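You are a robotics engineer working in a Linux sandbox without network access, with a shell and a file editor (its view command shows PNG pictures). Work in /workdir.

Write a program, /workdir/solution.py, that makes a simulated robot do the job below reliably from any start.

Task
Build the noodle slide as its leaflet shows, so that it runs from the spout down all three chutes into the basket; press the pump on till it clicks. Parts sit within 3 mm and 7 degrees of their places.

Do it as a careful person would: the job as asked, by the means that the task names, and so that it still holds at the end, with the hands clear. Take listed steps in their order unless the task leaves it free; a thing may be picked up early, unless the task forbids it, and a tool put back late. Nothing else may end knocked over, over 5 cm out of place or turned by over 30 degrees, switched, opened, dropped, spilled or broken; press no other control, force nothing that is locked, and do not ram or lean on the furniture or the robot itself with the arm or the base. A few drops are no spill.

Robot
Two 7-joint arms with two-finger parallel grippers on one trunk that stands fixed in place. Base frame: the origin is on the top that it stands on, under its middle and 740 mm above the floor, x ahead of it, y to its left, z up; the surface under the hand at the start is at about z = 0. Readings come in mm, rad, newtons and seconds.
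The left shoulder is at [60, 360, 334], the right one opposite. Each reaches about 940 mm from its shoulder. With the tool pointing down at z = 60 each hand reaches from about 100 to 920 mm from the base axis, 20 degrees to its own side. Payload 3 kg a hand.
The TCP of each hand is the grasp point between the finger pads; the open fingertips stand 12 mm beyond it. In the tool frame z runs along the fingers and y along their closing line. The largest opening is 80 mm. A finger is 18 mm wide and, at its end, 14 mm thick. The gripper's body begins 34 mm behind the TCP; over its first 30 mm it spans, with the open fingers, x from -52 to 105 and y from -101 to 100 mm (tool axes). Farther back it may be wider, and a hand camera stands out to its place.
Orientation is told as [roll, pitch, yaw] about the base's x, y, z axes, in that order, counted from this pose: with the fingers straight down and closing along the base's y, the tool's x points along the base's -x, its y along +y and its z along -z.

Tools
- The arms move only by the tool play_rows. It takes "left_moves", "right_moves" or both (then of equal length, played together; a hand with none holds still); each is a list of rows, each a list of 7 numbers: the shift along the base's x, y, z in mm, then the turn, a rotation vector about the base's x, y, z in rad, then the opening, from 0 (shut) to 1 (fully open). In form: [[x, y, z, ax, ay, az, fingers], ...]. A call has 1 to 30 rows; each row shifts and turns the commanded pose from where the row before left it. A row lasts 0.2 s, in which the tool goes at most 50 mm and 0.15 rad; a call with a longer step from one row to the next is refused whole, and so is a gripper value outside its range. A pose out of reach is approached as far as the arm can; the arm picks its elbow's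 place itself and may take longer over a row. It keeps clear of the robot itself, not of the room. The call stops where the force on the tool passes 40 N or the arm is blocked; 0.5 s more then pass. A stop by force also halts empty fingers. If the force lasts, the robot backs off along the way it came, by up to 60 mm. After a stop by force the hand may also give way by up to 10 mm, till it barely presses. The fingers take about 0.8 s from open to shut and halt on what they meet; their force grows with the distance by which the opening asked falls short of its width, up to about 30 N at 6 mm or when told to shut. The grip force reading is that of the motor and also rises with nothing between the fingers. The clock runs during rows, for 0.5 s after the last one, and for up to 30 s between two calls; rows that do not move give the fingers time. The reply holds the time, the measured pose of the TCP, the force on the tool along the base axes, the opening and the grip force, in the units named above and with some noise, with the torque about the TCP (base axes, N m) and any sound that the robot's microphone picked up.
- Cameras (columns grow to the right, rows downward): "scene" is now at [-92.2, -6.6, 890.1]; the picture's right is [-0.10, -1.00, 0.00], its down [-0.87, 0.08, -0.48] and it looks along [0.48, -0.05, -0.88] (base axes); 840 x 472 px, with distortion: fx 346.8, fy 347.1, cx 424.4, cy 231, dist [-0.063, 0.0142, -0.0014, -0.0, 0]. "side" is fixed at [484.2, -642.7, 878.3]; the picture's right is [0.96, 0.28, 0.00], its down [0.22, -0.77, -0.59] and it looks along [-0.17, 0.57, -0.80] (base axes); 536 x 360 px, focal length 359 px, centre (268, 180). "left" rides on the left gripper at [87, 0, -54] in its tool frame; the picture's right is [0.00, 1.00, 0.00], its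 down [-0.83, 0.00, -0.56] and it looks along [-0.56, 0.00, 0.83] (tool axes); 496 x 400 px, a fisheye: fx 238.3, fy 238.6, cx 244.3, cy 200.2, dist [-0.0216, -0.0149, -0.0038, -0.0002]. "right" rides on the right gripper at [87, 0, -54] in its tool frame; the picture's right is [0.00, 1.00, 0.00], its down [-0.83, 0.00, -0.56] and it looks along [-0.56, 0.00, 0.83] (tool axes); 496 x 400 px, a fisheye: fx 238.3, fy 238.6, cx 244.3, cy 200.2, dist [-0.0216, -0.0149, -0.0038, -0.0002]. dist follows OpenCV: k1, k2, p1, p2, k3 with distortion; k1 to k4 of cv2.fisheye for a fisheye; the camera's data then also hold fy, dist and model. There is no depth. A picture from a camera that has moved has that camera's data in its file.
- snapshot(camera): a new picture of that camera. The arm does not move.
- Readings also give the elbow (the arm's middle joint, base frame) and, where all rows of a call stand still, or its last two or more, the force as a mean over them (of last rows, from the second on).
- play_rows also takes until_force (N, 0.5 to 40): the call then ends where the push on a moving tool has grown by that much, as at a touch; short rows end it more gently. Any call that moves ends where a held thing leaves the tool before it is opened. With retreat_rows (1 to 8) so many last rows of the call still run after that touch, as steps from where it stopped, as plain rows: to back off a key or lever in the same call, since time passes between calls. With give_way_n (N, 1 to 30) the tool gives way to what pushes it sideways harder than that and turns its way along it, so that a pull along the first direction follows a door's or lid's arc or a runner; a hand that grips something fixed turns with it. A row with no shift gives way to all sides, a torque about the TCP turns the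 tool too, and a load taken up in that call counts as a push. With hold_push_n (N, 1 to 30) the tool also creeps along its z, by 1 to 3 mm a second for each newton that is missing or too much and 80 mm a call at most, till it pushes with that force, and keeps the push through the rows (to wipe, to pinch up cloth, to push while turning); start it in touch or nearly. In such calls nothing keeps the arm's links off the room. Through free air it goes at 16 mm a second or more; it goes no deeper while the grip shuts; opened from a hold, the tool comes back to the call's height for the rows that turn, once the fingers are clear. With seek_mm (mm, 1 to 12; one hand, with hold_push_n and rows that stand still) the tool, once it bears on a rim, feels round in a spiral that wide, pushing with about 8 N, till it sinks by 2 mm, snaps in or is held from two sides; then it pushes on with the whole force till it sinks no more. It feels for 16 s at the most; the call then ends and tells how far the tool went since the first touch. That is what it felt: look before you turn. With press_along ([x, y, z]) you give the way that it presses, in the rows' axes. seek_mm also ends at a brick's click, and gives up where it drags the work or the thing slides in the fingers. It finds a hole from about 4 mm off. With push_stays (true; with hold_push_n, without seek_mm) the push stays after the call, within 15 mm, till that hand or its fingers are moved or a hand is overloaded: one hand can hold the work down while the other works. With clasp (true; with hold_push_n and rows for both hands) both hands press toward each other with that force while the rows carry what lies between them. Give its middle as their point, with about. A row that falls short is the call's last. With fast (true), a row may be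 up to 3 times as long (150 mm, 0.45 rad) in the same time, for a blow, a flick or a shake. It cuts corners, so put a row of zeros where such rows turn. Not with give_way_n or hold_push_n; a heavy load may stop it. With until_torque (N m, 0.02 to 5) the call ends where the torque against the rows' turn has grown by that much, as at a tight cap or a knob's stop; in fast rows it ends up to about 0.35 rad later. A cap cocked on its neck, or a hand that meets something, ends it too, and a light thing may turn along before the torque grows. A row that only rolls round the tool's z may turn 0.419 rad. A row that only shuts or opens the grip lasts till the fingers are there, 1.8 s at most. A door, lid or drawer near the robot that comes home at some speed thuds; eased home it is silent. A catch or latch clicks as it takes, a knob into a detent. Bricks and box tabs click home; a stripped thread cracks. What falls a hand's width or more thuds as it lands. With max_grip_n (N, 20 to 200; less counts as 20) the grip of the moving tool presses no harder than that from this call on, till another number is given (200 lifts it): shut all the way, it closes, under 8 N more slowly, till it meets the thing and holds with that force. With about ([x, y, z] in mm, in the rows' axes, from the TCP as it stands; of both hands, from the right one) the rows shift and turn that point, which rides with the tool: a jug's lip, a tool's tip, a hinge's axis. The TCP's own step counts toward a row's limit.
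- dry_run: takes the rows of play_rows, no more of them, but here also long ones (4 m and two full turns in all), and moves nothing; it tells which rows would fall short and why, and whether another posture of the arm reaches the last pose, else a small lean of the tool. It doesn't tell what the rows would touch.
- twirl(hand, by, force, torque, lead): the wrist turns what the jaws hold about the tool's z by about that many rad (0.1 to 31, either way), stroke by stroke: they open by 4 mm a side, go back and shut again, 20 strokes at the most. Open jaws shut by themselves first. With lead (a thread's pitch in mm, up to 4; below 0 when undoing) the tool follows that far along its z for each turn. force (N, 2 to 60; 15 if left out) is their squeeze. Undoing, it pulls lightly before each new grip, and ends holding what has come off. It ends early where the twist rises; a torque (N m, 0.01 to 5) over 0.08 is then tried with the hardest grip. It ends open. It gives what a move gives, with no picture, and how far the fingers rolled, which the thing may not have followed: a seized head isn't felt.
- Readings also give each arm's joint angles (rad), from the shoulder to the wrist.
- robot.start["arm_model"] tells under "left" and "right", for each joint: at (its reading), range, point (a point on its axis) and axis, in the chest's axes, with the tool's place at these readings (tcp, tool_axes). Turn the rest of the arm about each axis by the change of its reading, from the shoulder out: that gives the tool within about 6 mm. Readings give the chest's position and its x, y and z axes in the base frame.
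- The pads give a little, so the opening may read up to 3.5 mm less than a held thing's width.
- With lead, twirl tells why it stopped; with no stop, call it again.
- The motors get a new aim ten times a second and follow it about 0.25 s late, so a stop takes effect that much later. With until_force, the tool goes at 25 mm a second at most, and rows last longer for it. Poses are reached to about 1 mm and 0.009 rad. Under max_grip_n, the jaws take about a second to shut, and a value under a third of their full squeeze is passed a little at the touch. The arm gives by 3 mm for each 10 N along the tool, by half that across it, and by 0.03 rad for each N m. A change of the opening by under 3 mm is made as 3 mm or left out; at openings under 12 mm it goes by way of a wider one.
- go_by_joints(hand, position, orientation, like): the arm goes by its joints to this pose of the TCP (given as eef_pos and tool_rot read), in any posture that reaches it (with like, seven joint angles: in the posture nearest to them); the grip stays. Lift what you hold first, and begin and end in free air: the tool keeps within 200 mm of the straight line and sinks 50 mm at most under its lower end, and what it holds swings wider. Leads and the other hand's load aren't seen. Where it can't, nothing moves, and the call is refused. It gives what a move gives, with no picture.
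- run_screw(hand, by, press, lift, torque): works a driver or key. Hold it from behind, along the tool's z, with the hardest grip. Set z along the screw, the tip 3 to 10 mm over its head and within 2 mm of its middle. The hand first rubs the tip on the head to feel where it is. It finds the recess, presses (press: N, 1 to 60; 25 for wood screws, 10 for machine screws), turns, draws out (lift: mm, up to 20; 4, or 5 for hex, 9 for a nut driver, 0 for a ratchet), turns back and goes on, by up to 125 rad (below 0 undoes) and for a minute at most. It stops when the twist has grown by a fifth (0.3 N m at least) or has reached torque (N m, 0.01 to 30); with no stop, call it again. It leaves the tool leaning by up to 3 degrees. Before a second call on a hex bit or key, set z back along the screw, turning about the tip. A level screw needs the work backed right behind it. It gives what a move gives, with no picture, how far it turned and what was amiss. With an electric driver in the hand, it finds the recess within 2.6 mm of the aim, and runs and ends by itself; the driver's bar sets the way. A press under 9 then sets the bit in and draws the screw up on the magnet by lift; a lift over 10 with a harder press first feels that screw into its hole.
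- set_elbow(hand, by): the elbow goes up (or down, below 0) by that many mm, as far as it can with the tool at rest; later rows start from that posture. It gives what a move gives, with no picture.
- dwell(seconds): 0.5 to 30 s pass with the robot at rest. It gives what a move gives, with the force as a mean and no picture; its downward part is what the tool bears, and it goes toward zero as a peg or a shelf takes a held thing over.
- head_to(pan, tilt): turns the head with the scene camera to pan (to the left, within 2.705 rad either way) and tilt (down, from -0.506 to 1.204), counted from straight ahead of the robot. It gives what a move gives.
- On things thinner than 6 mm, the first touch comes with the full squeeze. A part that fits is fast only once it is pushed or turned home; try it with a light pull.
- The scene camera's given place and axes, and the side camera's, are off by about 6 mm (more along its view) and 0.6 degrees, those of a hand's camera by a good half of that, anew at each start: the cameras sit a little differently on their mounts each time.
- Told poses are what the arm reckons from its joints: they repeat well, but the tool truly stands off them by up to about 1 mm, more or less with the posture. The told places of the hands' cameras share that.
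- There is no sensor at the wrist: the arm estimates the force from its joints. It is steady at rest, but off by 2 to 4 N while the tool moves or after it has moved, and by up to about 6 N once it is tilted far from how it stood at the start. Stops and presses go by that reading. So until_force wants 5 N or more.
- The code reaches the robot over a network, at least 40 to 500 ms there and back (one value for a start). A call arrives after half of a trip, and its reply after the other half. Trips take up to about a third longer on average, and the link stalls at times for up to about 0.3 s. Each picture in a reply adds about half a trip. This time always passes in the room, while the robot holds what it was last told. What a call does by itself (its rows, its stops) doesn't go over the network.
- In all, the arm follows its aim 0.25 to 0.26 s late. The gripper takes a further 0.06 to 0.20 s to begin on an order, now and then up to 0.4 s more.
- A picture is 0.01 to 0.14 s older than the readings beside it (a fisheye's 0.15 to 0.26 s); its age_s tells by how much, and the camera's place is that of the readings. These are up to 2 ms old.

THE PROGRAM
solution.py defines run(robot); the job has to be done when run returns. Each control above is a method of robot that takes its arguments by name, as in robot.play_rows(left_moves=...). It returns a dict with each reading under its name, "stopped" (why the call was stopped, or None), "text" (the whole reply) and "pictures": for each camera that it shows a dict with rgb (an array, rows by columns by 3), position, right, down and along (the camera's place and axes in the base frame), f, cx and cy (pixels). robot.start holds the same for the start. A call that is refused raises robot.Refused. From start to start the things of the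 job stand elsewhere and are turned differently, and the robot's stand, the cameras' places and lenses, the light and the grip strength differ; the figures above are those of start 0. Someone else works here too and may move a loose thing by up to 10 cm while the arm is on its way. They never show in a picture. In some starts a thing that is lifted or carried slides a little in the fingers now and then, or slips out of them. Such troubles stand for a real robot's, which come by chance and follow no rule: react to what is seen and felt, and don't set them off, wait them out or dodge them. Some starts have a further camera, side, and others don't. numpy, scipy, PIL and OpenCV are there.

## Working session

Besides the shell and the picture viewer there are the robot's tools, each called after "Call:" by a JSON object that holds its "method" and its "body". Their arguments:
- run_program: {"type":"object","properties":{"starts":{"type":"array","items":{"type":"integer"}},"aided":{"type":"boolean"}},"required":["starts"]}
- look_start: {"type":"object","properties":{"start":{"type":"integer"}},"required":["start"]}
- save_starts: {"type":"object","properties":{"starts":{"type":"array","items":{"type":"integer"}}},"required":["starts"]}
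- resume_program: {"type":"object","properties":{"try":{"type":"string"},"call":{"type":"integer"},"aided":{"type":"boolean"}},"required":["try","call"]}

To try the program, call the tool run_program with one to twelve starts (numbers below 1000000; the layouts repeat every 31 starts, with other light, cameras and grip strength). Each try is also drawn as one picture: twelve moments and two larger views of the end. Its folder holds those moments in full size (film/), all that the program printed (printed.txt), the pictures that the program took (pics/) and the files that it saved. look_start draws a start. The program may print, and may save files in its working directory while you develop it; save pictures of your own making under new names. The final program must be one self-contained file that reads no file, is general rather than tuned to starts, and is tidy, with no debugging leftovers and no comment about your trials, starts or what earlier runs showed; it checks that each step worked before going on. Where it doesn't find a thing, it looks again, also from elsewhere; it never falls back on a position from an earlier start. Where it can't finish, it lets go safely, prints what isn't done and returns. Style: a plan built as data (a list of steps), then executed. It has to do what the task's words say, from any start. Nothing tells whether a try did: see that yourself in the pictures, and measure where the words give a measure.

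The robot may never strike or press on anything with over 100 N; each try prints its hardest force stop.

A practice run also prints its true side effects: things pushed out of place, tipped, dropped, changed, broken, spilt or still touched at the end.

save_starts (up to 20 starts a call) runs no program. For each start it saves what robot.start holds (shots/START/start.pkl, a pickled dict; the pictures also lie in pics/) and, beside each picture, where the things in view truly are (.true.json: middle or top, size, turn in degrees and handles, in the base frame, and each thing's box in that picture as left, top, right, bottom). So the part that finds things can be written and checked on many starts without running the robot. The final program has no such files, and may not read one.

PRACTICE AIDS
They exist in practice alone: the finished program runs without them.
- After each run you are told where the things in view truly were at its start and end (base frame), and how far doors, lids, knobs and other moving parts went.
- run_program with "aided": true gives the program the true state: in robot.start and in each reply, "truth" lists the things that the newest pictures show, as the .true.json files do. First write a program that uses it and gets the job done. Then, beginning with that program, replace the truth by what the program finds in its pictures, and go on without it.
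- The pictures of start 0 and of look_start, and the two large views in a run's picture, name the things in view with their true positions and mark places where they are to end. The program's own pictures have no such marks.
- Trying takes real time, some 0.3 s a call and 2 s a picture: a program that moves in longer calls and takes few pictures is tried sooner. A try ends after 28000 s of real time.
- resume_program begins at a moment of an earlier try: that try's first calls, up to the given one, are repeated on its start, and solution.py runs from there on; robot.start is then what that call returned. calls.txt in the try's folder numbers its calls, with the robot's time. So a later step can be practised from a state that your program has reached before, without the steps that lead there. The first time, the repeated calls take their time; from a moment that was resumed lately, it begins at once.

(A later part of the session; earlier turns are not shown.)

```bash
cd /workdir && sed -n 1080,1600p solution.py
```

```text
class Unsure(Trouble):
    """The part is still held, but not as planned. Nothing else can have changed."""


class Short(Trouble):
    """A hand has not got all the way, though it met nothing."""


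class Rig:
    """The robot, in terms of poses and views."""

    def __init__(self, robot):
        self.robot, self.state = robot, dict(robot.start)
        self.arms = {hand: Arm(robot.start, hand) for hand in SIDE}
        self.mounts = {camera: np.eye(4) for camera in ("scene", *SIDE)}
        self.asked = dict.fromkeys(SIDE, MAX_OPENING)
        self.last_moved = "left"
        self.sounds = []

    def call(self, control, **arguments):
        try:
            reply = getattr(self.robot, control)(**arguments)
        except self.robot.Refused as refusal:
            raise Trouble(f"{control} was refused: {refusal}") from None
        if control != "snapshot":
            self.state.update(reply)
        if "heard" in reply:
            self.sounds.append(str(reply["heard"]))
        return reply

    def tool(self, hand):
        pose = shift(self.state[f"{hand}_eef_pos"])
        pose[:3, :3] = Rotation.from_euler("xyz", self.state[f"{hand}_tool_rot"]).as_matrix()
        return pose @ FINGERS_DOWN

    def posture(self, hand):
        return np.array(self.state[f"{hand}_joint angles"])

    def width(self, hand):
        return self.state[f"{hand}_grip_width"]

    def rows(self, hand, poses):
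        fingers = min(1.0, self.asked[hand] / MAX_OPENING)
        return [[*step_between(a, b).tolist(), fingers] for a, b in zip([self.tool(hand), *poses], poses)]

    def play(self, hand, poses, **options):
        """Goes through the poses, one to a row, till it is stopped or falls short. Returns the last reply."""
        rows, self.last_moved = self.rows(hand, poses), hand
        for first in range(0, len(rows), 30):
            reply = self.call("play_rows", **{f"{hand}_moves": rows[first:first + 30]}, **options)
            distance, angle = gap_between(self.tool(hand), poses[first:first + 30][-1])
            if reply["stopped"] or distance > 15 or angle > 6:
                break
        if "left the tool" in str(reply["stopped"]):    # the fingers have yet to shut, and the part to come to rest
            self.call("dwell", seconds=3)
        return reply

    def slide(self, hand, goal, mm=30.0, **options):
        """Goes straight to a pose, by so many mm a row. Returns why it stopped short, or None."""
        return self.play(hand, poses_between(self.tool(hand), goal, mm, mm / 300) + [goal], **options)["stopped"]

    def settle(self, hand, goal):
        """Goes to a pose close by, and corrects what it misses it by."""
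        for _ in range(4):
            self.play(hand, [goal, goal])
            distance, angle = gap_between(self.tool(hand), goal)
            if distance < 0.6 and angle < 0.4:
                break

    def fingers(self, hand, opening):
        if opening != self.asked[hand]:
            self.asked[hand] = opening
            self.play(hand, [self.tool(hand)] * 2)

    def jump(self, hand, goal, posture):
        """Goes by the joints to a pose and posture. Tells whether the robot found a way."""
        angles = Rotation.from_matrix((goal @ FINGERS_DOWN)[:3, :3]).as_euler("xyz")
        try:
            return not self.call("go_by_joints", hand=hand, position=place_of(goal).tolist(),
                                 orientation=angles.tolist(), like=posture.tolist())["stopped"]
        except Trouble:
            return False

    def look(self, camera):
        picture = self.call("snapshot", camera=camera)["pictures"][camera]
        hands, balls = [], [[[0, 0, 10, 60]]]       # the foot of the head's stand, and then the arms
        for hand, arm in self.arms.items():
            balls.append([[arm.shoulder[0] - back, arm.shoulder[1], 0, 88] for back in (0, 50, 100)])
            boxes = hand_boxes(self.width(hand))
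            hands.append((self.tool(hand), np.delete(boxes, CAMERA_BOXES, axis=0) if hand == camera else boxes))
            seen = arm.ball_link < (4 if hand == camera else 7)
            balls.append(np.column_stack([arm.balls(self.posture(hand))[0], arm.ball_radius])[seen])
        told, pads = frame(picture["right"], picture["along"], picture["position"]), []
        if camera in SIDE:
            told = self.tool(camera) @ CAMERA_ON_TOOL
            pads = [Thing(PAD, self.tool(camera) @ turn(Z, a) @ shift(0, self.width(camera) / 2, 0)) for a in (0, 180)]
        return View(picture, told, self.mounts[camera], hands, np.concatenate(balls), pads)


# ---------------------------------------------------------------------------
# Free space, and paths through it
# ---------------------------------------------------------------------------

FLOOR = 9.0             # just above the boards that the parts lie on
HIGH = 400.0            # a hand at this height is well above everything
LEDGE = 200.0           # lower than this, a hand is well under the window's ledge
TIGHT, ROOMY = 1.5, 16.0
GUARDED = np.outer((-30, -150), Z)      # points of a hand that the robot keeps off the other arm's shoulder,
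GUARD = 200.0                           # and by how much
WRIGGLES = [np.array([0, 0, rise, 0, 0, 0]) + sign * step     # small steps up, with a shift or a tilt
            for rise, sign, step in itertools.product((8, 25), (1, -1), np.diag([25, 25, 0, 0.1, 0.1, 0])[:5])]
HEAD_STAND = np.concatenate([thinned(cylinder(55, z, z + 1).reshape(-1, 3), 5) for z in range(0, 900, 15)])


@dataclass(eq=False)
class Stance:
    """An arm's hand, its pose, joint angles and opening, and the points of what it holds (in the tool frame)."""
    hand: str
    tool: np.ndarray
    q: np.ndarray
    opening: float = MAX_OPENING
    load: np.ndarray = field(default_factory=lambda: np.zeros((0, 3)))


class Room:
    """What one arm has to keep clear of: the things, the table, the other arm, and all beyond the workplace."""

    def __init__(self, rig, hand, things, other, bounds, wall, floor):
        self.hand, self.arm, self.bounds, self.wall, self.floor = hand, rig.arms[hand], bounds, wall, floor
        self.middle = np.array([420, bounds[:, 1].mean() + 100 * SIDE[hand]])
        far_arm = rig.arms[other.hand]
        self.far_balls, self.far_berth, self.far_shoulder = far_arm.balls(other.q)[0], far_arm.berth, far_arm.shoulder
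        far_hand = apply(other.tool, np.concatenate([hand_skin(round(other.opening)), other.load]))
        cloud = Cloud(np.concatenate([HEAD_STAND, far_hand, *(thing.skin for thing in things)]))
        self.tree, self.hand_gap = cloud.tree, cloud.gap
        self.near = self.arm.ball_link <= 1
        self.bodies = np.vstack([self.arm.trunk, far_arm.trunk, np.column_stack([self.far_balls, far_arm.ball_radius])])

    def link_gap(self, q, tools, opening):
        """The least gap of the links to anything, and of the hand to the links, over many postures."""
        balls, radii = self.arm.balls(q), self.arm.ball_radius
        moving = self.arm.ball_link > 1
        centres, sizes = balls[:, moving], radii[moving]
        gaps = [(self.tree.query(centres, distance_upper_bound=100)[0] - sizes).min(),
                (centres[..., 2] - sizes).min() - self.floor,
                (centres[..., :2] - sizes[:, None] - self.bounds[0]).min(),
                (self.bounds[1] - centres[..., :2] - sizes[:, None]).min(),
                (np.linalg.norm(centres[:, :, None] - self.far_balls, axis=3) - sizes[:, None] - self.far_berth).min()]
        berth = np.concatenate([self.arm.berth[self.near], self.far_berth])
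        for tool, own in zip(tools, balls):
            others = apply(inv(tool), np.concatenate([own[self.near], self.far_balls]))
            gaps.append((box_distances(others, hand_boxes(opening)) - berth).min())
            gaps.append(np.linalg.norm(apply(tool, GUARDED) - self.far_shoulder, axis=1).min() - GUARD)
        return min(gaps)

    def load_gap(self, load):
        """The least gap of carried points to anything, up to FAR."""
        to_arms = cdist(load, self.bodies[:, :3]) - self.bodies[:, 3]
        return min(to_arms.min(initial=FAR), self.tree.query(load, distance_upper_bound=FAR)[0].min(initial=FAR))

    def gap(self, stance, tool):
        return min(self.hand_gap(tool, stance.opening), self.load_gap(apply(tool, stance.load)))

    def grazes(self, stance, tools):
        """Whether the hand or its load would meet something on the way from one clear pose to the next."""
        gaps = [self.gap(stance, tool) - TIGHT for tool in tools]
        close = [leg for leg, ends in zip(itertools.pairwise(tools), itertools.pairwise(gaps))
                 if min(ends) >= 0 and sum(ends) < gap_between(*leg)[0]]
        return any(self.gap(stance, pose) < TIGHT for leg in close for pose in evenly(leg, 6))

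    def within(self, points):
        """Whether points are within the bounds, which reach to the wall under the window's ledge."""
        (near, right), (far, left), (x, y, z) = *self.bounds, points.T
        return np.all((near < x) & (x < np.where(z < LEDGE, max(far, self.wall), far)) & (right < y) & (y < left))

    def is_clear(self, stance, tools, margin):
        """Whether the hand and its load keep a margin at all these poses."""
        corners = box_corners(hand_boxes(stance.opening))
        for tool in tools:
            extent, load = apply(tool, corners), apply(tool, stance.load)
            if (min(extent[:, 2].min(), load[:, 2].min(initial=np.inf)) < self.floor + margin
                    or not self.within(extent) or self.gap(stance, tool) < margin):
                return False
        return True

    def postures(self, tool, opening, like=None, margin=10):
        """Good joint angles for a tool pose, best first, as (cost, angles)."""
        (options,), (reached,) = self.arm.postures(tool)
        found = []
        for q in options[reached]:
            if self.arm.slack(q) > 0.06 and (gap := self.link_gap(q, [tool], opening)) > margin:
                change = 0 if like is None else 0.3 * np.abs(q - like).sum()
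                found.append((self.arm.strain(q) + max(0.0, 10 - gap) + change, q))
        return sorted(found, key=lambda entry: entry[0])

    def ascent(self, stance, height):
        """Up to a height, if need be slanting in or off the shoulder: the poses and the last angles, or None."""
        rise, here = max(0.0, height - stance.tool[2, 3]), place_of(stance.tool)[:2]
        inwards, outwards = self.middle - here, unit(here - self.arm.shoulder[:2])
        slants = itertools.product((0.3 * inwards, 70 * outwards, 0.6 * inwards, 140 * outwards), (0.4 * rise, 0))
        for aside, straight in ((np.zeros(2), rise), *slants):
            corner, top = raised(stance.tool, straight), shift(*aside, rise) @ stance.tool
            first, second = evenly([stance.tool, corner]), evenly([corner, top]) if aside.any() else []
            postures = self.arm.follow(stance.q, first + second)
            if (postures is not None and self.link_gap(postures, first + second, stance.opening) > 0
                    and self.is_clear(stance, first, TIGHT) and self.is_clear(stance, second[1:], ROOMY / 2)
                    and not self.grazes(stance, [stance.tool, *first, *second])):
                return first + second, postures[-1]
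        return None

    def escape(self, stance):
        """Like ascent, up above everything, but by a winding way where the arm is too cramped for a plain one."""
        plain, ways = self.ascent(stance, HIGH), [([stance.tool], stance.q)]
        for _ in range(0 if plain else 60):
            poses, q = ways.pop()
            if poses[-1][2, 3] > HIGH:
                return poses, q
            for pose in (nudged(poses[-1], step) for step in WRIGGLES):
                after = self.arm.follow(q, [pose])
                if (after is not None and self.link_gap(after, [pose], stance.opening) > 0
                        and self.is_clear(stance, [pose], min(ROOMY / 2, TIGHT * len(poses)))
                        and not self.grazes(stance, [poses[-1], pose])):
                    ways.append(([*poses, pose], after[0]))
            if not ways:
                break
            ways.sort(key=lambda way: way[0][-1][2, 3] - 12 * self.arm.strain(way[1]) - 3 * len(way[0]))
        return plain

    def path(self, start, goal, q):
        """Up, across and down to a tool pose: the poses on the way and the stance at the end, or None."""
        end = Stance(start.hand, goal, q, start.opening, start.load)
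        for lift in (0, 30, 70, 120, 180, 250):
            height = min(start.tool[2, 3], goal[2, 3]) + lift
            rising = self.ascent(start, height)
            sinking = rising and self.ascent(end, height)
            if not sinking:
                continue
            up, over = rising[0][-1], sinking[0][-1]
            arc = self.arm.tools(np.linspace(rising[1], sinking[1], 8))
            arc = [nudged(pose, step_between(arc[0], up) * (1 - t) + step_between(arc[-1], over) * t)
                   for pose, t in zip(arc, np.linspace(0, 1, 8))]
            across = evenly(arc)
            near = [min(gap_between(pose, tool)[0] for tool in (start.tool, goal)) < 15 for pose in across]
            if all(self.is_clear(start, [pose], TIGHT if close else ROOMY) for pose, close in zip(across, near)):
                poses = rising[0] + across + sinking[0][-2::-1] + [goal]
                postures = self.arm.follow(start.q, poses)
                if (postures is not None and self.link_gap(postures[::2], poses[::2], start.opening) > 0
                        and not self.grazes(start, [up, *across])):
                    return poses, Stance(start.hand, goal, postures[-1], start.opening, start.load)
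        return None


def raised(pose, height):
    return shift(0, 0, height) @ pose


def backed(tool, distance):
    return tool @ shift(0, 0, -distance)


def evenly(poses, mm=35.0, rad=0.12):
    """Poses a row apart along the line through the given ones."""
    steps = [step_between(a, b) for a, b in zip(poses, poses[1:])]
    rows = np.cumsum([0] + [max(np.linalg.norm(s[:3]) / mm, np.linalg.norm(s[3:]) / rad, 1e-6) for s in steps])
    places = np.interp(np.linspace(0, rows[-1], int(rows[-1]) + 2)[1:-1], rows, np.arange(len(poses)))
    return [nudged(poses[int(t)], steps[int(t)] * (t % 1)) for t in places] + [poses[-1]]


# ---------------------------------------------------------------------------
# Choosing grasps, hand-overs and ways
# ---------------------------------------------------------------------------

STAND_OFF = 70.0        # the hand looks at a part from this far before it takes it and after it has left it
LIFT = 55.0
HOVER = PEG_LENGTH + 24.0


@dataclass(eq=False)
class Grasp:
    tool: np.ndarray        # in the part's frame
    width: float
    opening: float          # of the fingers as they come and go
    cost: float = 0.0
    rough: bool = False     # the part may shift as the fingers shut

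    @property
    def lean(self):
        return tilt_of(self.tool @ FINGERS_DOWN)

    def shows(self, kind):
        """Whether the hand's camera can tell how the part sits."""
        eye = self.tool[:3, :3] @ unit(place_of(CAMERA_ON_TOOL))
        return all(eye @ direction < 0.925 for direction in kind.blind)


@dataclass
class Pick:
    hand: str
    grasp: Grasp
    q: np.ndarray           # at the stand-off
    lifted: Stance = None
    cost: float = 0.0


@dataclass
class HandOver:
    meeting: np.ndarray     # the part's pose
    giver_q: np.ndarray
    taker: Pick


@dataclass
class Delivery:
    seat: np.ndarray
    q: np.ndarray           # at the hover
    cost: float


@dataclass(frozen=True)
class Effort:
    """How far the planner goes to find a way."""
    lean: float                 # degrees by which the hand may lean as it sets the part down
    fine: bool = False          # more grasps, with less room to spare
    hand_over: bool = False
    rough: bool = False         # pinches, in place of the kind's own grasps


EFFORTS = tuple(Effort(lean, fine, hand_over) for lean, fine in ((55, False), (55, True), (100, True))
                for hand_over in (False, True))
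ASIDE = (Effort(55), Effort(65, fine=True))             # for setting a part down on the way
ANYHOW = (*ASIDE, Effort(65, fine=True, rough=True))    # for getting it out of the way


def grasps_of(kind, pose, fine):
    """The grasps of a part, with some closing level however it lies."""
    level = np.degrees(np.arctan2(pose[2, 1], pose[2, 0])) if tilt_of(pose) > 8 else 0.0
    stride, leeway, found = (0.5, 8.0, []) if fine else (1.0, 14.0, [])
    for grip in (grip for grip in kind.grips if fine or grip.cost < AWKWARD):
        bearings = level + np.arange(0, 360, 15 * stride) if grip.all_round else [0]
        pitches = np.interp(np.arange(0, len(grip.pitches) - 0.9, stride), range(len(grip.pitches)), grip.pitches)
        flips = (0,) if grip.all_round and np.allclose(grip.pose[:2, 2:], 0) else (0, 180)
        for pitch, flip in itertools.product(np.unique(wrap(np.append(pitches, -pitches))), flips):
            tool = grip.pose @ turn(Y, pitch) @ turn(Z, flip) @ FINGERS_DOWN @ shift(0, 0, -PAD_MIDDLE)
            found += [Grasp(turn(Z, b) @ tool, grip.width, grip.width + leeway, grip.cost) for b in bearings]
    return found


def off_centre(kind, tool):
    """How far from their middles the two pads would meet the part, in all."""
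    points = apply(inv(tool @ shift(0, 0, PAD_MIDDLE)), kind.mesh.skin)
    points = points[(np.abs(points[:, ::2]) < 9.5).all(axis=1)]
    touches = [points[side > side.max() - 0.7, ::2].mean(axis=0) for side in (points[:, 1], -points[:, 1])]
    return np.linalg.norm(touches, axis=1).sum()


def pinches_of(kind, pose):
    """Rough grasps, wherever the part is narrow enough between two even sides."""
    skin, found = apply(pose, kind.mesh.skin), []
    for yaw, pitch, roll in itertools.product(range(0, 360, 12), (0, 15, -15, 30, -30, 45, -45, 57, -57), (0, 20, -20)):
        axes = turn(Z, yaw) @ turn(Y, pitch) @ turn(X, roll) @ FINGERS_DOWN
        x, y, z = (skin @ axes[:3, :3]).T
        for middle in np.arange(x.min(), x.max(), max(6.0, np.ptp(x) / 12)):
            aside, fitting = np.abs(x - middle), []
            for depth in (9, 12, 15, 18, 21, 24):
                tip = z[aside < 9].min() + depth
                within, around = y[(aside < 8) & (z < tip - 1) & (z > tip - 19)], y[(aside < 12) & (z < tip + 3)]
                even = len(within) > 8 and np.ptp(within) > max(4, np.ptp(around) - 2)
                if even and np.ptp(around) < MAX_OPENING - 12:
                    tool = inv(pose) @ axes @ shift(middle, (around.min() + around.max()) / 2, tip - 12)
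                    cost = np.linalg.norm(place_of(tool) - kind.mesh.middle) / 12 + 22 / depth
                    fitting.append(Grasp(tool, np.ptp(within), round(np.ptp(around)) + 10.0, cost, rough=True))
            fitting = [grasp for grasp in fitting if depth_in_floor(kind, pose, grasp) < 0.7]
            found += fitting[:1] + fitting[1:][-1:]
    return [replace(grasp, cost=grasp.cost + off_centre(kind, grasp.tool) / 2) for grasp in found]


@functools.cache
def all_grasps(kind, fine):
    return [grasp for grasp in grasps_of(kind, np.eye(4), fine) if grasp.cost < AWKWARD]


def kept_still(kind, grasp, before, after):
    """The grasp, turned back by as much as a round part is newly seen to be turned about its axis."""
    back = turn(Z, -yaw_of(inv(before) @ after) if kind.round_body else 0)
    return replace(grasp, tool=back @ grasp.tool)


def load_of(kind, grasp):
    return apply(inv(grasp.tool), kind.mesh.sparse_skin)


@functools.cache
def cloud_of(kind):
    return Cloud(kind.mesh.skin)


def fits_round(kind, grasp):
    """Whether the fingers can come down on the part and shut without meeting it elsewhere."""
    gap = cloud_of(kind).gap
    return (gap(grasp.tool, grasp.width + 4) > 0.3
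            and all(gap(backed(grasp.tool, d), grasp.opening) > 1.5 for d in (0, 15, 30)))


def depth_in_floor(kind, pose, grasp):
    """By how much the open hand would be too low for what the part rests on."""
    ground = np.clip(apply(pose, kind.mesh.corners)[:, 2].min(), 0, FLOOR)
    heights = apply(pose @ grasp.tool, box_corners(hand_boxes(grasp.opening)))[:, 2]
    return max(0.0, ground + 2 - heights.min(), FLOOR + 2 - heights[:8 * len(PALM_BOXES)].min())


class Planner:
    """Finds how a part can get from a pose to one of some seats.

    With a goal, these are stops on the way there; for clearing, they are only places out of the way."""

    def __init__(self, shop, part, pose, seats, goal=(), clearing=False):
        self.shop, self.part, self.kind, self.pose = shop, part, part.kind, pose
        self.seats, self.goal, self.clearing = seats, goal, clearing
        self.rooms = {hand: shop.room(hand, without=part, other=shop.resting(OTHER[hand])) for hand in SIDE}
        self.picks, self.seatings = functools.cache(self._picks), functools.cache(self._seatings)
        self.dead_ends = {}

    def leads_on(self, seat):
        if self.goal and id(seat) not in self.dead_ends:
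            onward = Planner(self.shop, self.part, seat, self.goal)
            self.dead_ends[id(seat)] = not any(onward.best_pick(effort) for effort in EFFORTS[:2])
        return not self.dead_ends.get(id(seat))

    def has_failed(self, pose):
        return any(np.less(gap_between(pose, bad), within).all() for bad, within in self.shop.failed)

    def pick_by(self, hand, grasp, margin):
        """How a hand gets to a grasp of the part and lifts it, or None."""
        room, tool, opening = self.rooms[hand], self.pose @ grasp.tool, grasp.opening
        coming = [backed(tool, d) for d in (15, 30, 50, STAND_OFF)]
        going = [raised(tool, z) for z in (20, 40, LIFT)]
        gap = room.hand_gap(tool, opening)
        if (gap < 2 or not room.within(apply(tool, box_corners(hand_boxes(opening))))
                or self.has_failed(tool) or not fits_round(self.kind, grasp)
                or any(room.hand_gap(t, opening) < 2 for t in coming + going)):
            return None
        load = load_of(self.kind, grasp)
        if min(room.load_gap(apply(t, load)) for t in going[1:]) < TIGHT:
            return None
        for strain, q in room.postures(tool, opening, margin=margin):
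            before, after = room.arm.follow(q, coming), room.arm.follow(q, going)
            if before is not None and after is not None and room.link_gap(before, coming, opening) > 0:
                lifted = Stance(hand, going[-1], after[-1], grasp.width, load)
                across = max(0.0, -SIDE[hand] * tool[1, 3] - 180) / 30
                return Pick(hand, grasp, before[-1], lifted, grasp.cost + strain + across + max(0.0, 12 - gap) / 3)
        return None

    def _picks(self, hand, fine, rough):
        """Ways for a hand to take the part where it lies."""
        options = []
        for grasp in pinches_of(self.kind, self.pose) if rough else grasps_of(self.kind, self.pose, fine):
            tool = self.pose @ grasp.tool
            tilt, slant = tilt_of(tool @ FINGERS_DOWN), np.degrees(np.arcsin(min(1.0, abs(tool[2, 1]))))
            short = depth_in_floor(self.kind, self.pose, grasp) / -tool[2, 2] if tilt < 62 else np.inf
            if short < 5:
                lean = grasp.lean if grasp.lean < 55 and not rough else 0
                cost = grasp.cost + tilt / 15 + slant / 20 + short / 3 + lean / 15
                options.append(replace(grasp, tool=backed(grasp.tool, short), cost=cost))
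        picks = (self.pick_by(hand, grasp, 0 if fine else 10) for grasp in sorted(options, key=lambda g: g.cost))
        return list(itertools.islice(filter(None, picks), 150 if fine else 60))

    def standing_off(self, pick):
        return Stance(pick.hand, backed(self.pose @ pick.grasp.tool, STAND_OFF), pick.q, pick.grasp.opening)

    def can_get_to(self, pick):
        return self.rooms[pick.hand].ascent(self.standing_off(pick), HIGH) is not None

    def _seatings(self, hand, grasp, lean):
        """The seats at which this hand can set the part down and let go, leaning by so many degrees at most."""
        room, opening, found = self.rooms[hand], grasp.opening, []
        for seat in self.seats if self.goal or self.clearing or grasp.shows(self.kind) else ():
            tool = seat @ grasp.tool
            if tilt_of(tool @ FINGERS_DOWN) > lean:
                continue
            going = [backed(tool, d) for d in (25, 50, STAND_OFF)]
            gap = min(room.hand_gap(t, opening) for t in (tool, raised(tool, 20), raised(tool, HOVER), *going))
            if gap < 3 or depth_in_floor(self.kind, seat, grasp) > 2:
                continue
            for strain, q in room.postures(tool, opening)[:1]:
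                before, after = room.arm.follow(q, [raised(tool, HOVER)]), room.arm.follow(q, going)
                if before is not None and after is not None and room.link_gap(after, going, opening) > 0:
                    found.append(Delivery(seat, before[-1], strain + max(0.0, 14 - gap) / 3))
        return found

    def delivery(self, stance, grasp, effort):
        """How the holding hand gets the part to a seat, or None."""
        room = self.rooms[stance.hand]
        options = [replace(option, cost=option.cost + 0.25 * np.abs(option.q - stance.q).max())
                   for option in self.seatings(stance.hand, grasp, effort.lean)
                   if not self.dead_ends.get(id(option.seat))]
        for option in sorted(options, key=lambda option: option.cost)[:6]:
            tool = option.seat @ grasp.tool
            way = room.path(stance, raised(tool, HOVER), option.q)
            can_leave = way and room.arm.follow(way[1].q, [tool, backed(tool, STAND_OFF)]) is not None
            if can_leave and self.leads_on(option.seat):
                return option
        return None

    def takers(self, giver, grasp, effort):
        """Grasps by which the other hand can take the part from this one, best first."""
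        holding = Cloud(apply(grasp.tool, hand_skin(round(grasp.width))))
        opened = hand_skin(round(grasp.opening))
        leaving = Cloud(np.concatenate([apply(backed(grasp.tool, d), opened) for d in (0, 25)]))
        options, found = [], []
        for other in all_grasps(self.kind, effort.fine):
            apart = np.degrees(np.arccos(np.clip(other.tool[:3, 2] @ grasp.tool[:3, 2], -1, 1)))
            if apart > 65 and other.lean <= effort.lean - 8:
                options.append((other.cost + other.lean / 8 + max(0, 100 - apart) / 20, other))
        for cost, other in sorted(options, key=lambda entry: entry[0]):
            gap = leaving.gap(other.tool, other.width)
            for d in (0, 20, 45) if gap > 3 else ():
                gap = min(gap, holding.gap(backed(other.tool, d), other.opening))
            if gap > 3 and fits_round(self.kind, other) and (onward := self.seatings(OTHER[giver], other, effort.lean)):
                found.append((cost + max(0.0, 10 - gap) / 2 + min(option.cost for option in onward), other))
```

```bash
cd /workdir && sed -n 1600,2110p solution.py
```

```text
                found.append((cost + max(0.0, 10 - gap) / 2 + min(option.cost for option in onward), other))
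            if len(found) == 8:
                break
        return [other for _, other in sorted(found, key=lambda entry: entry[0])]

    def meetings(self, giver, grasp, other):
        """Poses of the part at which both hands can hold it, best first, with both arms' angles."""
        arms, side = self.shop.rig.arms, SIDE[giver]
        ahead, back = grasp.tool[:3, 2], other.tool[:3, 2]
        middle = np.clip(self.shop.middle, -100, 100)
        ups = [-back, -back - ahead / 2, -back - ahead]
        if np.linalg.norm(back + ahead) < 0.5:
            ups = [sign * np.cross(grasp.tool[:3, 1], ahead) for sign in (1, -1)]
        places = [(x, middle + y * side, z) for x, y, z in itertools.product((300, 400), (-170, 0, 170), (230, 330))]
        places = [p for p in places if all(np.linalg.norm(p[:2] - arm.shoulder[:2]) > 290 for arm in arms.values())]
        poses = []
        for up, swing in itertools.product(ups, (0, -30, 30, -60, 60)):
            turned = turn(Z, swing - 90 * side) @ inv(frame(ahead - back, up, place_of(grasp.tool)))
            poses += [shift(place) @ turned for place in places]
        poses = np.array(poses)
        costs, angles = poses[:, 2, 3] / 200, []
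        for hand, tool in ((giver, grasp.tool), (OTHER[giver], other.tool)):
            q, reached = arms[hand].postures(poses @ tool, (0.0, -0.8, 0.8))
            strain = 12 * np.maximum(0, 0.45 - arms[hand].slack(q)) + 0.5 * np.abs(q[..., 2])
            strain[~reached] = np.inf
            costs = costs + strain.min(axis=1)
            angles.append(q[np.arange(len(q)), strain.argmin(axis=1)])
        return [(poses[k], angles[0][k], angles[1][k]) for k in np.argsort(costs)[:60] if costs[k] < 7]

    def roomy_meetings(self, stance, grasp, other):
        """Those meetings that are well clear of all else, and that the taker can get to."""
        giver, taker = stance.hand, OTHER[stance.hand]
        for meeting, giver_q, taker_q in self.meetings(giver, grasp, other):
            giving = replace(stance, tool=meeting @ grasp.tool, q=giver_q)
            taking = Stance(taker, meeting @ other.tool, taker_q, other.width, load_of(self.kind, other))
            clear = (self.rooms[each.hand].is_clear(each, [each.tool], FAR - 1) for each in (giving, taking))
            if self.has_failed(meeting) or not all(clear):
                continue
            room = self.shop.room(taker, without=self.part, other=giving)
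            coming = room.arm.follow(taker_q, [backed(taking.tool, d) for d in (35, STAND_OFF)])
            if coming is not None and room.link_gap(taker_q, [taking.tool], other.width) > 15:
                waiting = Stance(taker, backed(taking.tool, STAND_OFF), coming[-1], other.opening)
                if room.ascent(waiting, HIGH):
                    yield HandOver(meeting, giver_q, Pick(taker, other, coming[-1], taking))

    def hand_over(self, stance, grasp, effort):
        """How the holding hand passes the part on, so that it gets to a seat, or None."""
        room = self.rooms[stance.hand]
        for other in self.takers(stance.hand, grasp, effort)[:3]:
            for plan in itertools.islice(self.roomy_meetings(stance, grasp, other), 5):
                giving = plan.meeting @ grasp.tool
                way = room.path(stance, giving, plan.giver_q)
                if (way and room.arm.follow(way[1].q, [backed(giving, d) for d in (35, STAND_OFF)]) is not None
                        and self.delivery(plan.taker.lifted, other, effort)):
                    return plan
        return None

    def onward(self, stance, grasp, efforts=EFFORTS):
        """What the holding hand is to do next: a delivery, a hand-over or None."""
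        plans = ((self.hand_over if effort.hand_over else self.delivery)(stance, grasp, effort) for effort in efforts)
        return next(filter(None, plans), None)

    def best_pick(self, effort):
        """The best way to take the part that leads on to a seat, or None."""
        picks = [pick for hand in SIDE for pick in self.picks(hand, effort.fine, effort.rough)]
        picks.sort(key=lambda pick: pick.cost)
        if effort.rough:
            return next((pick for pick in picks[::len(picks) // 25 + 1]
                         if all(map(self.rooms[pick.hand].escape, (pick.lifted, self.standing_off(pick))))), None)
        if effort.hand_over:
            picks = itertools.islice(filter(self.can_get_to, picks), 30)
            return next((pick for pick in picks if self.hand_over(pick.lifted, pick.grasp, effort)), None)
        least, best = np.inf, None
        for pick in picks:
            found = pick.cost < least - 0.5 and self.delivery(pick.lifted, pick.grasp, effort)
            if found and pick.cost + found.cost < least and self.can_get_to(pick):
                least, best = pick.cost + found.cost, pick
        return best


# ---------------------------------------------------------------------------
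# What is known about the workplace, and how the hands get about in it
# ---------------------------------------------------------------------------

LEVELS = (0.0, BASIN_FLOOR, 8.0)    # what a part can stand on: the table, the basin, a board
UNSEEN_TOP = 170.0      # no part stands higher on the table than this
PARTS_REACH = 640.0     # the parts lie up to this far to either side of the basin
ROLLING = 770.0         # to the right there is no wall, and they can roll this far; then come other people's things
BOARD = 400.0           # parts on one board lie within this of each other
BOARDS_END = 530.0      # farther ahead the table is bare, and free of the boards' pegs
SEARCHED = ((370, 0), (220, -280), (220, 280), (500, -280), (500, 280), (170, 0), (560, 0), (350, -480), (350, 480),
            (520, -580), (250, -600))

LENIENT = 2.0           # where a thing is known to be about there, its edges tell more than its colour

# How a part may have slipped in the fingers, as (mm down, mm along the tool's axes, degrees about them). They are tried
# in rounds, each with how likely it is and with the likeness at which no further round is needed.
SLIPS = ((1.0, 2 * CONVINCING, [(0, 0 * X, 0 * Y)]),
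         (0.87, CERTAIN, [(sunk, 0 * X, pitch * Y) for sunk in (0, 6, 12, 18) for pitch in (0, 12, -12, 28, -28)][1:]
          + [(0, 0 * X, swing) for swing in (4 * X, -4 * X, 5 * Z, -5 * Z)]),
         (0.75, CONVINCING, [(0, x * X + z * Z, pitch * Y) for x in (0, -8, 8) for z in (0, 8, 16, -8)
                             for pitch in (0, 20, -20, 42, -42, 65, -65)]))


@dataclass
class Hold:
    hand: str
    part: Thing
    grasp: Grasp
    source: np.ndarray      # where the part was taken from
    doubtful: bool          # the holding hand's camera does not tell enough of how it sits
    in_the_way: bool        # it was taken only to be put aside
    troubles: int = 0


def viewpoint(target, distance, yaw, elevation):
    """The tool pose from which the hand's camera looks at a point."""
    tool = turn(Z, yaw) @ turn(Y, elevation - 56) @ FINGERS_DOWN
    camera = tool @ CAMERA_ON_TOOL
    return shift(np.asarray(target) - camera[:3, 2] * distance - place_of(camera)) @ tool


def is_at(part, seat):
    """Whether a part is in this seat, leaving aside how a round one is turned."""
    distance, angle = gap_between(seat, part.pose)
    return distance < 2.5 and tilt_of(part.pose) < 4 and (part.kind.round_body or angle < 6)


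class Shop:
    def __init__(self, rig):
        self.rig = rig
        self.basin = None
        self.loose = []
        self.stacks = {site: [] for site in (*POSTS, "ring")}
        self.floor = UNSEEN_TOP
        self.wall = 0.0         # it is at least this far ahead, as parts that have rolled there tell
        self.hold = None
        self.failed = []        # poses at which a grasp or a hand-over went wrong, and how near (mm, degrees) is as bad
        self.surprises = []     # pictures that did not show what was expected
        self.strays = []        # loose parts that are only about where they are booked
        self.doubted = []       # places at which a close look did not bear a part out
        self.leads = []         # missing things as they were last seen, or faintly seen
        self.lost = set()       # kinds that a whole search has not found, and that may have rolled to the wall
        self.round = list(SEARCHED)     # the places to search, with those that were looked at lately at the end

    @property
    def middle(self):
        return self.basin.middle[1] if self.basin else 0.0

    @property
    def back(self):
        """How far ahead the workplace ends: the leaflet stands before the wall."""
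        return next((thing.skin[:, 0].max() for thing in self.loose if thing.kind is LEAFLET), 730.0)

    @property
    def built(self):
        return [part for stack in self.stacks.values() for part in stack]

    @property
    def top(self):
        return max(thing.skin[:, 2].max() for thing in (self.basin, *self.built))

    @property
    def free_hands(self):
        return [hand for hand in SIDE if not (self.hold and self.hold.hand == hand)]

    def things(self, *without):
        return [thing for thing in (self.basin, *self.built, *self.loose, self.hold and self.hold.part)
                if thing is not None and thing not in without]

    def missing(self, kind):
        return kind.count - sum(thing.kind is kind for thing in self.things())

    def lodged(self):
        """The loose parts that lie in or on the slide."""
        return [part for part in self.loose if (np.abs(apply(inv(self.basin.pose), part.middle)[:2]) < BASIN_RIM).all()]

    def neighbours(self, part):
        """What can be taken away around a part, nearest first."""
        tops = [stack[-1] for stack in self.stacks.values() if stack and not stack[-1].clicked]
        outline = cKDTree(part.skin[:, :2])
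        gaps = {other: outline.query(other.skin[:, :2])[0].min() for other in self.loose + tops
                if other is not part and other.kind in PARTS}
        return sorted((other for other in gaps if gaps[other] < 100), key=gaps.get)

    def remove(self, part):
        for parts in (self.loose, *self.stacks.values()):
            if part in parts:
                parts.remove(part)

    def stance(self, hand):
        stance = Stance(hand, self.rig.tool(hand), self.rig.posture(hand), self.rig.width(hand))
        if hand not in self.free_hands:
            stance.load = load_of(self.hold.part.kind, self.hold.grasp)
        return stance

    def resting(self, hand):
        tool = shift(380, SIDE[hand] * max(450, SIDE[hand] * self.middle + 420), 450) @ FINGERS_DOWN
        return Stance(hand, tool, self.rig.arms[hand].postures(tool, (0.0,))[0][0, 0])

    def room(self, hand, without=None, other=None):
        fetched = [part.pose for part in self.loose] + ([self.hold.source] if self.hold else [])
        right = min(-620, self.middle - 620, *(pose[1, 3] - 170 for pose in fetched))
        bounds = np.array([[-300, right], [self.back + 30, self.middle + PARTS_REACH]])
        things = self.things(without, self.hold and self.hold.part)
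        return Room(self.rig, hand, things, other or self.stance(OTHER[hand]), bounds, self.wall, self.floor)

    def seats(self, step):
        """The poses in which the step's part is in its place."""
        if step.site == "ring":
            return [self.basin.pose @ shift(*RING, BASIN_FLOOR) @ turn(Z, yaw) for yaw in range(0, 360, 30)]
        top = self.basin.pose @ shift(*POSTS[step.site][1:], POST_TOP)
        for below in self.stacks[step.site][:step.level]:
            top = below.pose @ shift(0, 0, below.kind.top)
        return [top @ turn(Z, heading) for heading in step.headings]

    def spots(self, part, source):
        """Poses at the roomiest places in which a part can be put aside, upright or as it lay at its source."""
        others = cKDTree(np.concatenate([thing.skin[:, :2] for thing in self.things(part)]))
        places = np.array([(x, self.middle + side * y, LEVELS[-1]) for x in (280, 340, 400, 460, 570, 610)
                           for y in (240, 300, 360, 420) for side in SIDE.values()])
        room = np.minimum(others.query(places[:, :2])[0], 90) - np.linalg.norm(places[:, :2] - [380, 0], axis=1) / 8
        chosen, poses = [], []
        for place in places[np.argsort(-room - 40 * (places[:, 0] > BOARDS_END))]:
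            if len(chosen) < 4 and all(np.linalg.norm(place - other) > 100 for other in chosen):
                chosen.append(place)
        for place, yaw, attitude in itertools.product(chosen, range(0, 360, 45), (np.eye(4), source)):
            pose = turn(Z, yaw) @ shift(-apply(attitude, part.kind.mesh.middle)) @ attitude
            poses.append(shift(place - Z * apply(pose, part.kind.mesh.corners)[:, 2].min()) @ pose)
        return [pose for pose in poses if others.query(apply(pose, part.kind.mesh.skin)[:, :2])[0].min() > 15]

    # Moving

    def go(self, hand, poses):
        stopped = self.rig.play(hand, [*poses, poses[-1]])["stopped"]
        distance, angle = gap_between(self.rig.tool(hand), poses[-1])
        if stopped:
            raise Trouble(f"the {hand} hand was {stopped}")
        if distance > 5 or angle > 3:
            raise Short(f"the {hand} hand ended {distance:.0f} mm and {angle:.0f} degrees short")

    def climb(self, hand):
        """Takes a hand up above everything. Where no clear way is known, it feels its way up."""
        rig = self.rig
        for _ in range(3):
            if rig.tool(hand)[2, 3] < HIGH - 10 and (way := self.room(hand).escape(self.stance(hand))):
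                rig.play(hand, way[0])
            if rig.tool(hand)[2, 3] < HIGH - 70:
                rig.slide(hand, raised(rig.tool(hand), HIGH - rig.tool(hand)[2, 3]), 5, until_force=15)
            if rig.tool(hand)[2, 3] > HIGH / 2:
                return
            self.sidestep(hand)
        raise Trouble(f"the {hand} hand can't get up")

    def sidestep(self, hand):
        """Moves a hand a little away from the nearest shoulder, where the robot may hold it back."""
        room, stance = self.room(hand), self.stance(hand)
        away = min((place_of(stance.tool) - arm.shoulder for arm in self.rig.arms.values()), key=np.linalg.norm)
        for swing in (0, 40, -40, 75, -75):
            goal = shift(apply(turn(Z, swing), 40 * unit(away * (X + Y)))) @ stance.tool
            if room.is_clear(stance, evenly([stance.tool, goal], 10), TIGHT):
                self.rig.slide(hand, goal, 5, until_force=10)
                return

    def rest(self, hand):
        """Takes a hand up and to its resting place, if need be in stages."""
        rig, arm, resting = self.rig, self.rig.arms[hand], self.resting(hand)
        if np.abs(rig.posture(hand) - resting.q).max() < 0.3 and max(gap_between(rig.tool(hand), resting.tool)) < 8:
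            return
        self.climb(hand)
        for share in (0.5, 0.25, 0.5, 0.1, 0.3, 0.5):
            if rig.jump(hand, resting.tool, resting.q):
                return
            q = rig.posture(hand) + share * (resting.q - rig.posture(hand))
            stage = raised(arm.tools(q)[0], max(0.0, HIGH + 50 - arm.tools(q)[0, 2, 3]))
            if not rig.jump(hand, stage, arm.solve(q, stage, 20)[0][0]):
                rig.slide(hand, shift(share * (place_of(resting.tool) - place_of(rig.tool(hand)))) @ rig.tool(hand))
        if gap_between(rig.tool(hand), resting.tool)[0] > 100:
            raise Trouble(f"the {hand} hand does not get to its resting place")

    def travel(self, hand, goal, q):
        """Brings a hand to a pose, if there is a clear way. An empty one takes up the posture q on the way."""
        room, stance = self.room(hand), self.stance(hand)
        way = room.path(stance, goal, q)
        if hand in self.free_hands and (way is None or np.abs(way[1].q - q).max() > 0.4):
            above = room.escape(Stance(hand, goal, q, stance.opening))
            if above:
                self.climb(hand)
                jumped = self.rig.jump(hand, above[0][-1], above[1])
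                way = ([*above[0][::-1], goal], None) if jumped else room.path(self.stance(hand), goal, q)
        if way:
            self.go(hand, way[0])
        return way is not None

    def withdraw(self, hand):
        """Takes a hand to its resting place, by a planned way if there is one."""
        resting = self.resting(hand)
        if not self.travel(hand, resting.tool, resting.q):
            self.rest(hand)

    # Looking over the table

    def look_from(self, hand, tools):
        """A picture from the first of the poses that the hand can get to, as a list; empty if there is none."""
        room, stance = self.room(hand), self.stance(hand)
        for tool in tools:
            postures = room.postures(tool, stance.opening, stance.q)
            try:
                there = postures and room.is_clear(stance, [tool], ROOMY) and self.travel(hand, tool, postures[0][1])
            except Short:
                there = True    # a picture from where it has got to will do
            if there:
                return [self.rig.look(hand)]
        return []

    def look_at(self, hand, target, distance, yaw, elevation):
        swings = (0, 20, -20, 40, -40, 70, -70)
        return self.look_from(hand, [viewpoint(target, distance, yaw + swing, elevation) for swing in swings])

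    def look_over(self, hand):
        """Pictures of the basin and of the table on this hand's side of it."""
        side, centre = SIDE[hand], place_of(self.basin.pose)
        y = centre[1] + side * 310
        self.rest(OTHER[hand])
        sights = ((centre, 320, -75 * side, 60), (centre + 60 * X, 380, 0, 75), (centre, 320, 50 * side, 60),
                  ((350, y + 50 * side, 20), 340, 60 * side, 58), ((430, y, 20), 340, 0, 62),
                  ((300, y, 20), 380, 0, 90), ((330, y, 20), 340, -150 * side, 60))
        return [view for sight in sights for view in self.look_at(hand, *sight)]

    def look_around(self, target, distance, count=4):
        """Pictures of a place from several sides."""
        views = []
        for hand in sorted(self.free_hands, key=lambda hand: -SIDE[hand] * (target[1] - self.middle)):
            tools = [viewpoint(target, distance, -yaw * SIDE[hand], elevation) for elevation in (60, 85, 48)
                     for yaw in (-90, -60, -30, 0, 30, 60, 90, 120, 150, 180, -150, -120)]
            while len(views) < count and tools:
                self.rest(OTHER[hand])
                new = self.look_from(hand, tools := [tool for tool in tools if all(
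                    np.linalg.norm(place_of(tool @ CAMERA_ON_TOOL) - view.eye) > 0.55 * distance for view in views)])
                views, tools = views + new, tools if new else []
        return views

    def find_basin(self):
        for pan, aside in ((0.25, 0), (0.0, 150), (0.55, 150), (-0.4, 0)):
            for hand in SIDE:
                tool = shift(-aside, 0, aside / 2) @ self.resting(hand).tool
                self.climb(hand)
                self.rig.jump(hand, tool, self.rig.arms[hand].postures(tool, (0.0,))[0][0, 0])
            self.rig.call("head_to", pan=pan, tilt=1.1)
            for _, basin in find(BASIN, [self.rig.look("scene")], [], (200, -300), (520, 450), 1):
                return basin
        raise Trouble("the basin is not to be seen")

    def survey(self):
        """Finds the basin, the leaflet and the parts, and how the hands' cameras sit on their mounts."""
        self.basin, self.loose = None, []
        self.basin = self.find_basin()
        views = [view for hand in SIDE for view in self.look_over(hand)]
        for hand in SIDE:
            find_mount(self.rig.mounts[hand], views)
        guesses = [shift(x, y, 0) @ self.basin.pose @ turn(Z, yaw)
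                   for x, y, yaw in itertools.product((0, -30, 30), (0, -30, 30), (0, 180))]
        self.basin = best_fit(BASIN, guesses, views, [], (14, 10, 7, 5))[1]
        self.calibrate(views, (12, 9, 7, 5, 4, 3, 2, 2))
        self.find_missing(views, CERTAIN)
        self.calibrate(views, (3, 2, 2))
        self.search()

    def calibrate(self, views, reaches):
        fit([self.basin], views, self.things(self.basin), reaches, upright_tie(self.basin, 0.2, 0.1),
            [self.rig.mounts[hand] for hand in SIDE])

    def odds(self, thing):
        """How likely it is that a thing is where it seems to be. The arms' white feet look much like a riser."""
        off_foot = min(np.linalg.norm((thing.middle - arm.shoulder)[:2]) for arm in self.rig.arms.values())
        aside = self.middle - thing.middle[1]
        if aside > ROLLING or (thing.kind is RISER and off_foot < 120):
            return 0.0
        return 0.6 if aside > PARTS_REACH else 1.0

    def find(self, kind, views, wanted, perched):
        """Looks all over the table and, for perched parts, on the slide: a list of (likeness, thing), best first."""
        (near, far), reach = ((500, 750), 250) if kind is LEAFLET else ((60, 680), PARTS_REACH)
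        feet = [Thing(FOOT, shift(*arm.shoulder[:2], 0)) for arm in self.rig.arms.values() if kind is RISER]
        known, centre = self.things() + feet, self.basin.middle[:2]
        found = find(kind, views, known, (near, centre[1] - reach), (far, centre[1] + reach), wanted)
        if kind in PARTS:
            found += find(kind, views, known, (near, centre[1] - ROLLING), (far, centre[1] - reach), 1)
            found += find(kind, views, known, centre - 170, centre + 170, wanted, self.top) if perched else []
            for lead in (lead for lead in self.leads if lead.kind is kind):
                found += seen_near(kind, [lead.pose], views, known, 5.0)
        if kind in self.lost:
            found += find(kind, views, known, (far, centre[1] - reach), (self.back + 100, centre[1] + reach), 1)
        found = [(score * self.odds(thing), thing) for score, thing in found if self.odds(thing)]
        return sorted(found, key=lambda entry: -entry[0])

    def find_missing(self, views, least, perched=False):
        """Enters the missing things that enough of the views show with this likeness. Fainter ones are leads."""
        for kind in filter(self.missing, (LEAFLET, *PARTS)):
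            for score, thing in self.find(kind, views, self.missing(kind), perched):
                if not self.missing(kind) or any(overlaps(thing, other) for other in self.loose):
                    continue
                count = len(witnesses(thing, self.things()))
                if count < 2 or score < (least if count > 2 else STRIKING):
                    self.leads.append(thing)
                else:
                    self.loose.append(thing)
                    if kind in PARTS:
                        self.refine(thing, thing.views)

    def seen_in_place(self, thing, views):
        """Whether the views show a thing where it is believed to be; None where too few of them look there."""
        others = self.things(thing)
        unhindered = [view for view in views if not hidden_by(others, view.eye, thing.middle[None])[0]]
        close = nearest_views(unhindered, thing.middle, 4)
        if len(close) < 2:
            return None
        seen = fit_near(thing.kind, thing.pose, close, others, (3, 2, 2), [0.4, 0.4, 0.4, 1, 1, 1])
        return likeness(seen, close, others) > CONVINCING

    def forget(self, part):
        self.remove(part)
        self.leads.append(part)

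    def take_stock(self, views):
        """Drops from the books what the views show to be gone, and looks in them for all that is missing."""
        centre = self.basin.middle
        close = [view for view in nearest_views(views, centre, 5) if np.linalg.norm(view.eye - centre) < 520]
        if len(close) > 1 and not self.follow_basin(close):
            for _, found in find(BASIN, close, [], centre[:2] - 130, centre[:2] + 130, 1):
                self.move_basin(found.pose)
                self.follow_basin(close)
        seen = {part: self.seen_in_place(part, views) for part in self.loose if part.kind in PARTS}
        gone = [part for part in seen if seen[part] is False]
        for part in seen:       # a board takes along all that is on it
            if not seen[part] and any(np.linalg.norm(part.middle - other.middle) < BOARD for other in gone):
                self.forget(part)
        self.find_missing(views, CONVINCING, perched=len(close) > 1)
        for stack in self.stacks.values():
            if stack and not self.missing(stack[-1].kind) and self.seen_in_place(stack[-1], views) is False:
                self.recheck_top(stack, views)

    def recheck_top(self, stack, views):
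        """Books a stack's top part as loose if the views clearly show it out of its place."""
        top = stack.pop()
        for score, part in self.find(top.kind, views, 1, perched=True)[:1]:
            if score > CERTAIN and not is_at(part, top.pose):
                self.loose.append(part)
                return
        stack.append(top)

    def look_into(self, place):
        """Pictures of a place on the table, or of the slide if that stands there."""
        if np.linalg.norm(place[:2] - self.basin.middle[:2]) < 150:
            return self.look_around(np.array([*place[:2], self.top / 2]), 260 + self.top / 3)
        return self.look_around(np.array([*place[:2], 20]), 320)

    def search(self):
        """Looks from more places for as long as something is missing, first where it was last seen."""
        self.floor, visited = UNSEEN_TOP, []
        while True:
            places = [lead.middle[:2] for lead in self.leads if self.missing(lead.kind)]
            if any(map(self.missing, (LEAFLET, *PARTS))):
                places += [np.array([x, self.middle + y]) for x, y in self.round]
            places = [place for place in places if all(np.linalg.norm(place - earlier) > 90 for earlier in visited)]
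            if not places:
                break
            visited.append(places[0])
            self.round.sort(key=lambda place: np.linalg.norm(places[0] - place - [0, self.middle]) < 90)
            self.take_stock(self.look_into(places[0]))
        self.floor, self.leads = FLOOR, []
        self.lost.update(filter(self.missing, PARTS))

    def look_again(self, place):
        """Finds out what has moved near a place."""
        for hand in SIDE:
            self.climb(hand)
        self.floor = UNSEEN_TOP
        views, self.surprises = self.surprises + self.look_into(place), []
        for part in self.strays:
            self.forget(part)
        self.strays = []
        self.take_stock(views)
        self.search()

    # Looking closely

    def refine(self, part, views):
        """Fits a loose part to all views of it, and stands it straight where they allow that."""
        others = self.things(part)
        part.pose = best_rival(part, views, others, (3, 2))[1].pose
        least, middle = 0.85 * likeness(part, views, others), part.middle
        for level in LEVELS if tilt_of(part.pose) < 20 and part.pose[2, 3] < 16 else ():
            to_foot = shift(*-part.kind.mesh.middle[:2], 0)
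            straight = Thing(part.kind, upright(*middle[:2], level, yaw_of(part.pose)) @ to_foot)
            fit([straight], views, others, (4, 3, 2, 2), upright_tie(straight, level, 0.15))
            if (score := likeness(straight, views, others)) > least:
                least, part.pose = score, straight.pose
        if part.middle[0] > self.back:
            self.wall = part.skin[:, 0].max() - 1

    def move_basin(self, pose):
        move = pose @ inv(self.basin.pose)
        for thing in (self.basin, *self.built):
            thing.pose = move @ thing.pose

    def slide(self):
        """The basin and all that is built on it, as one thing."""
        sheets = [(colour, apply(inv(self.basin.pose) @ thing.pose, grid))
                  for thing in (self.basin, *self.built) for colour, grid in thing.kind.mesh.sheets]
        return Thing(replace(BASIN, mesh=Mesh(*sheets, spacing=3.5)), self.basin.pose)
```

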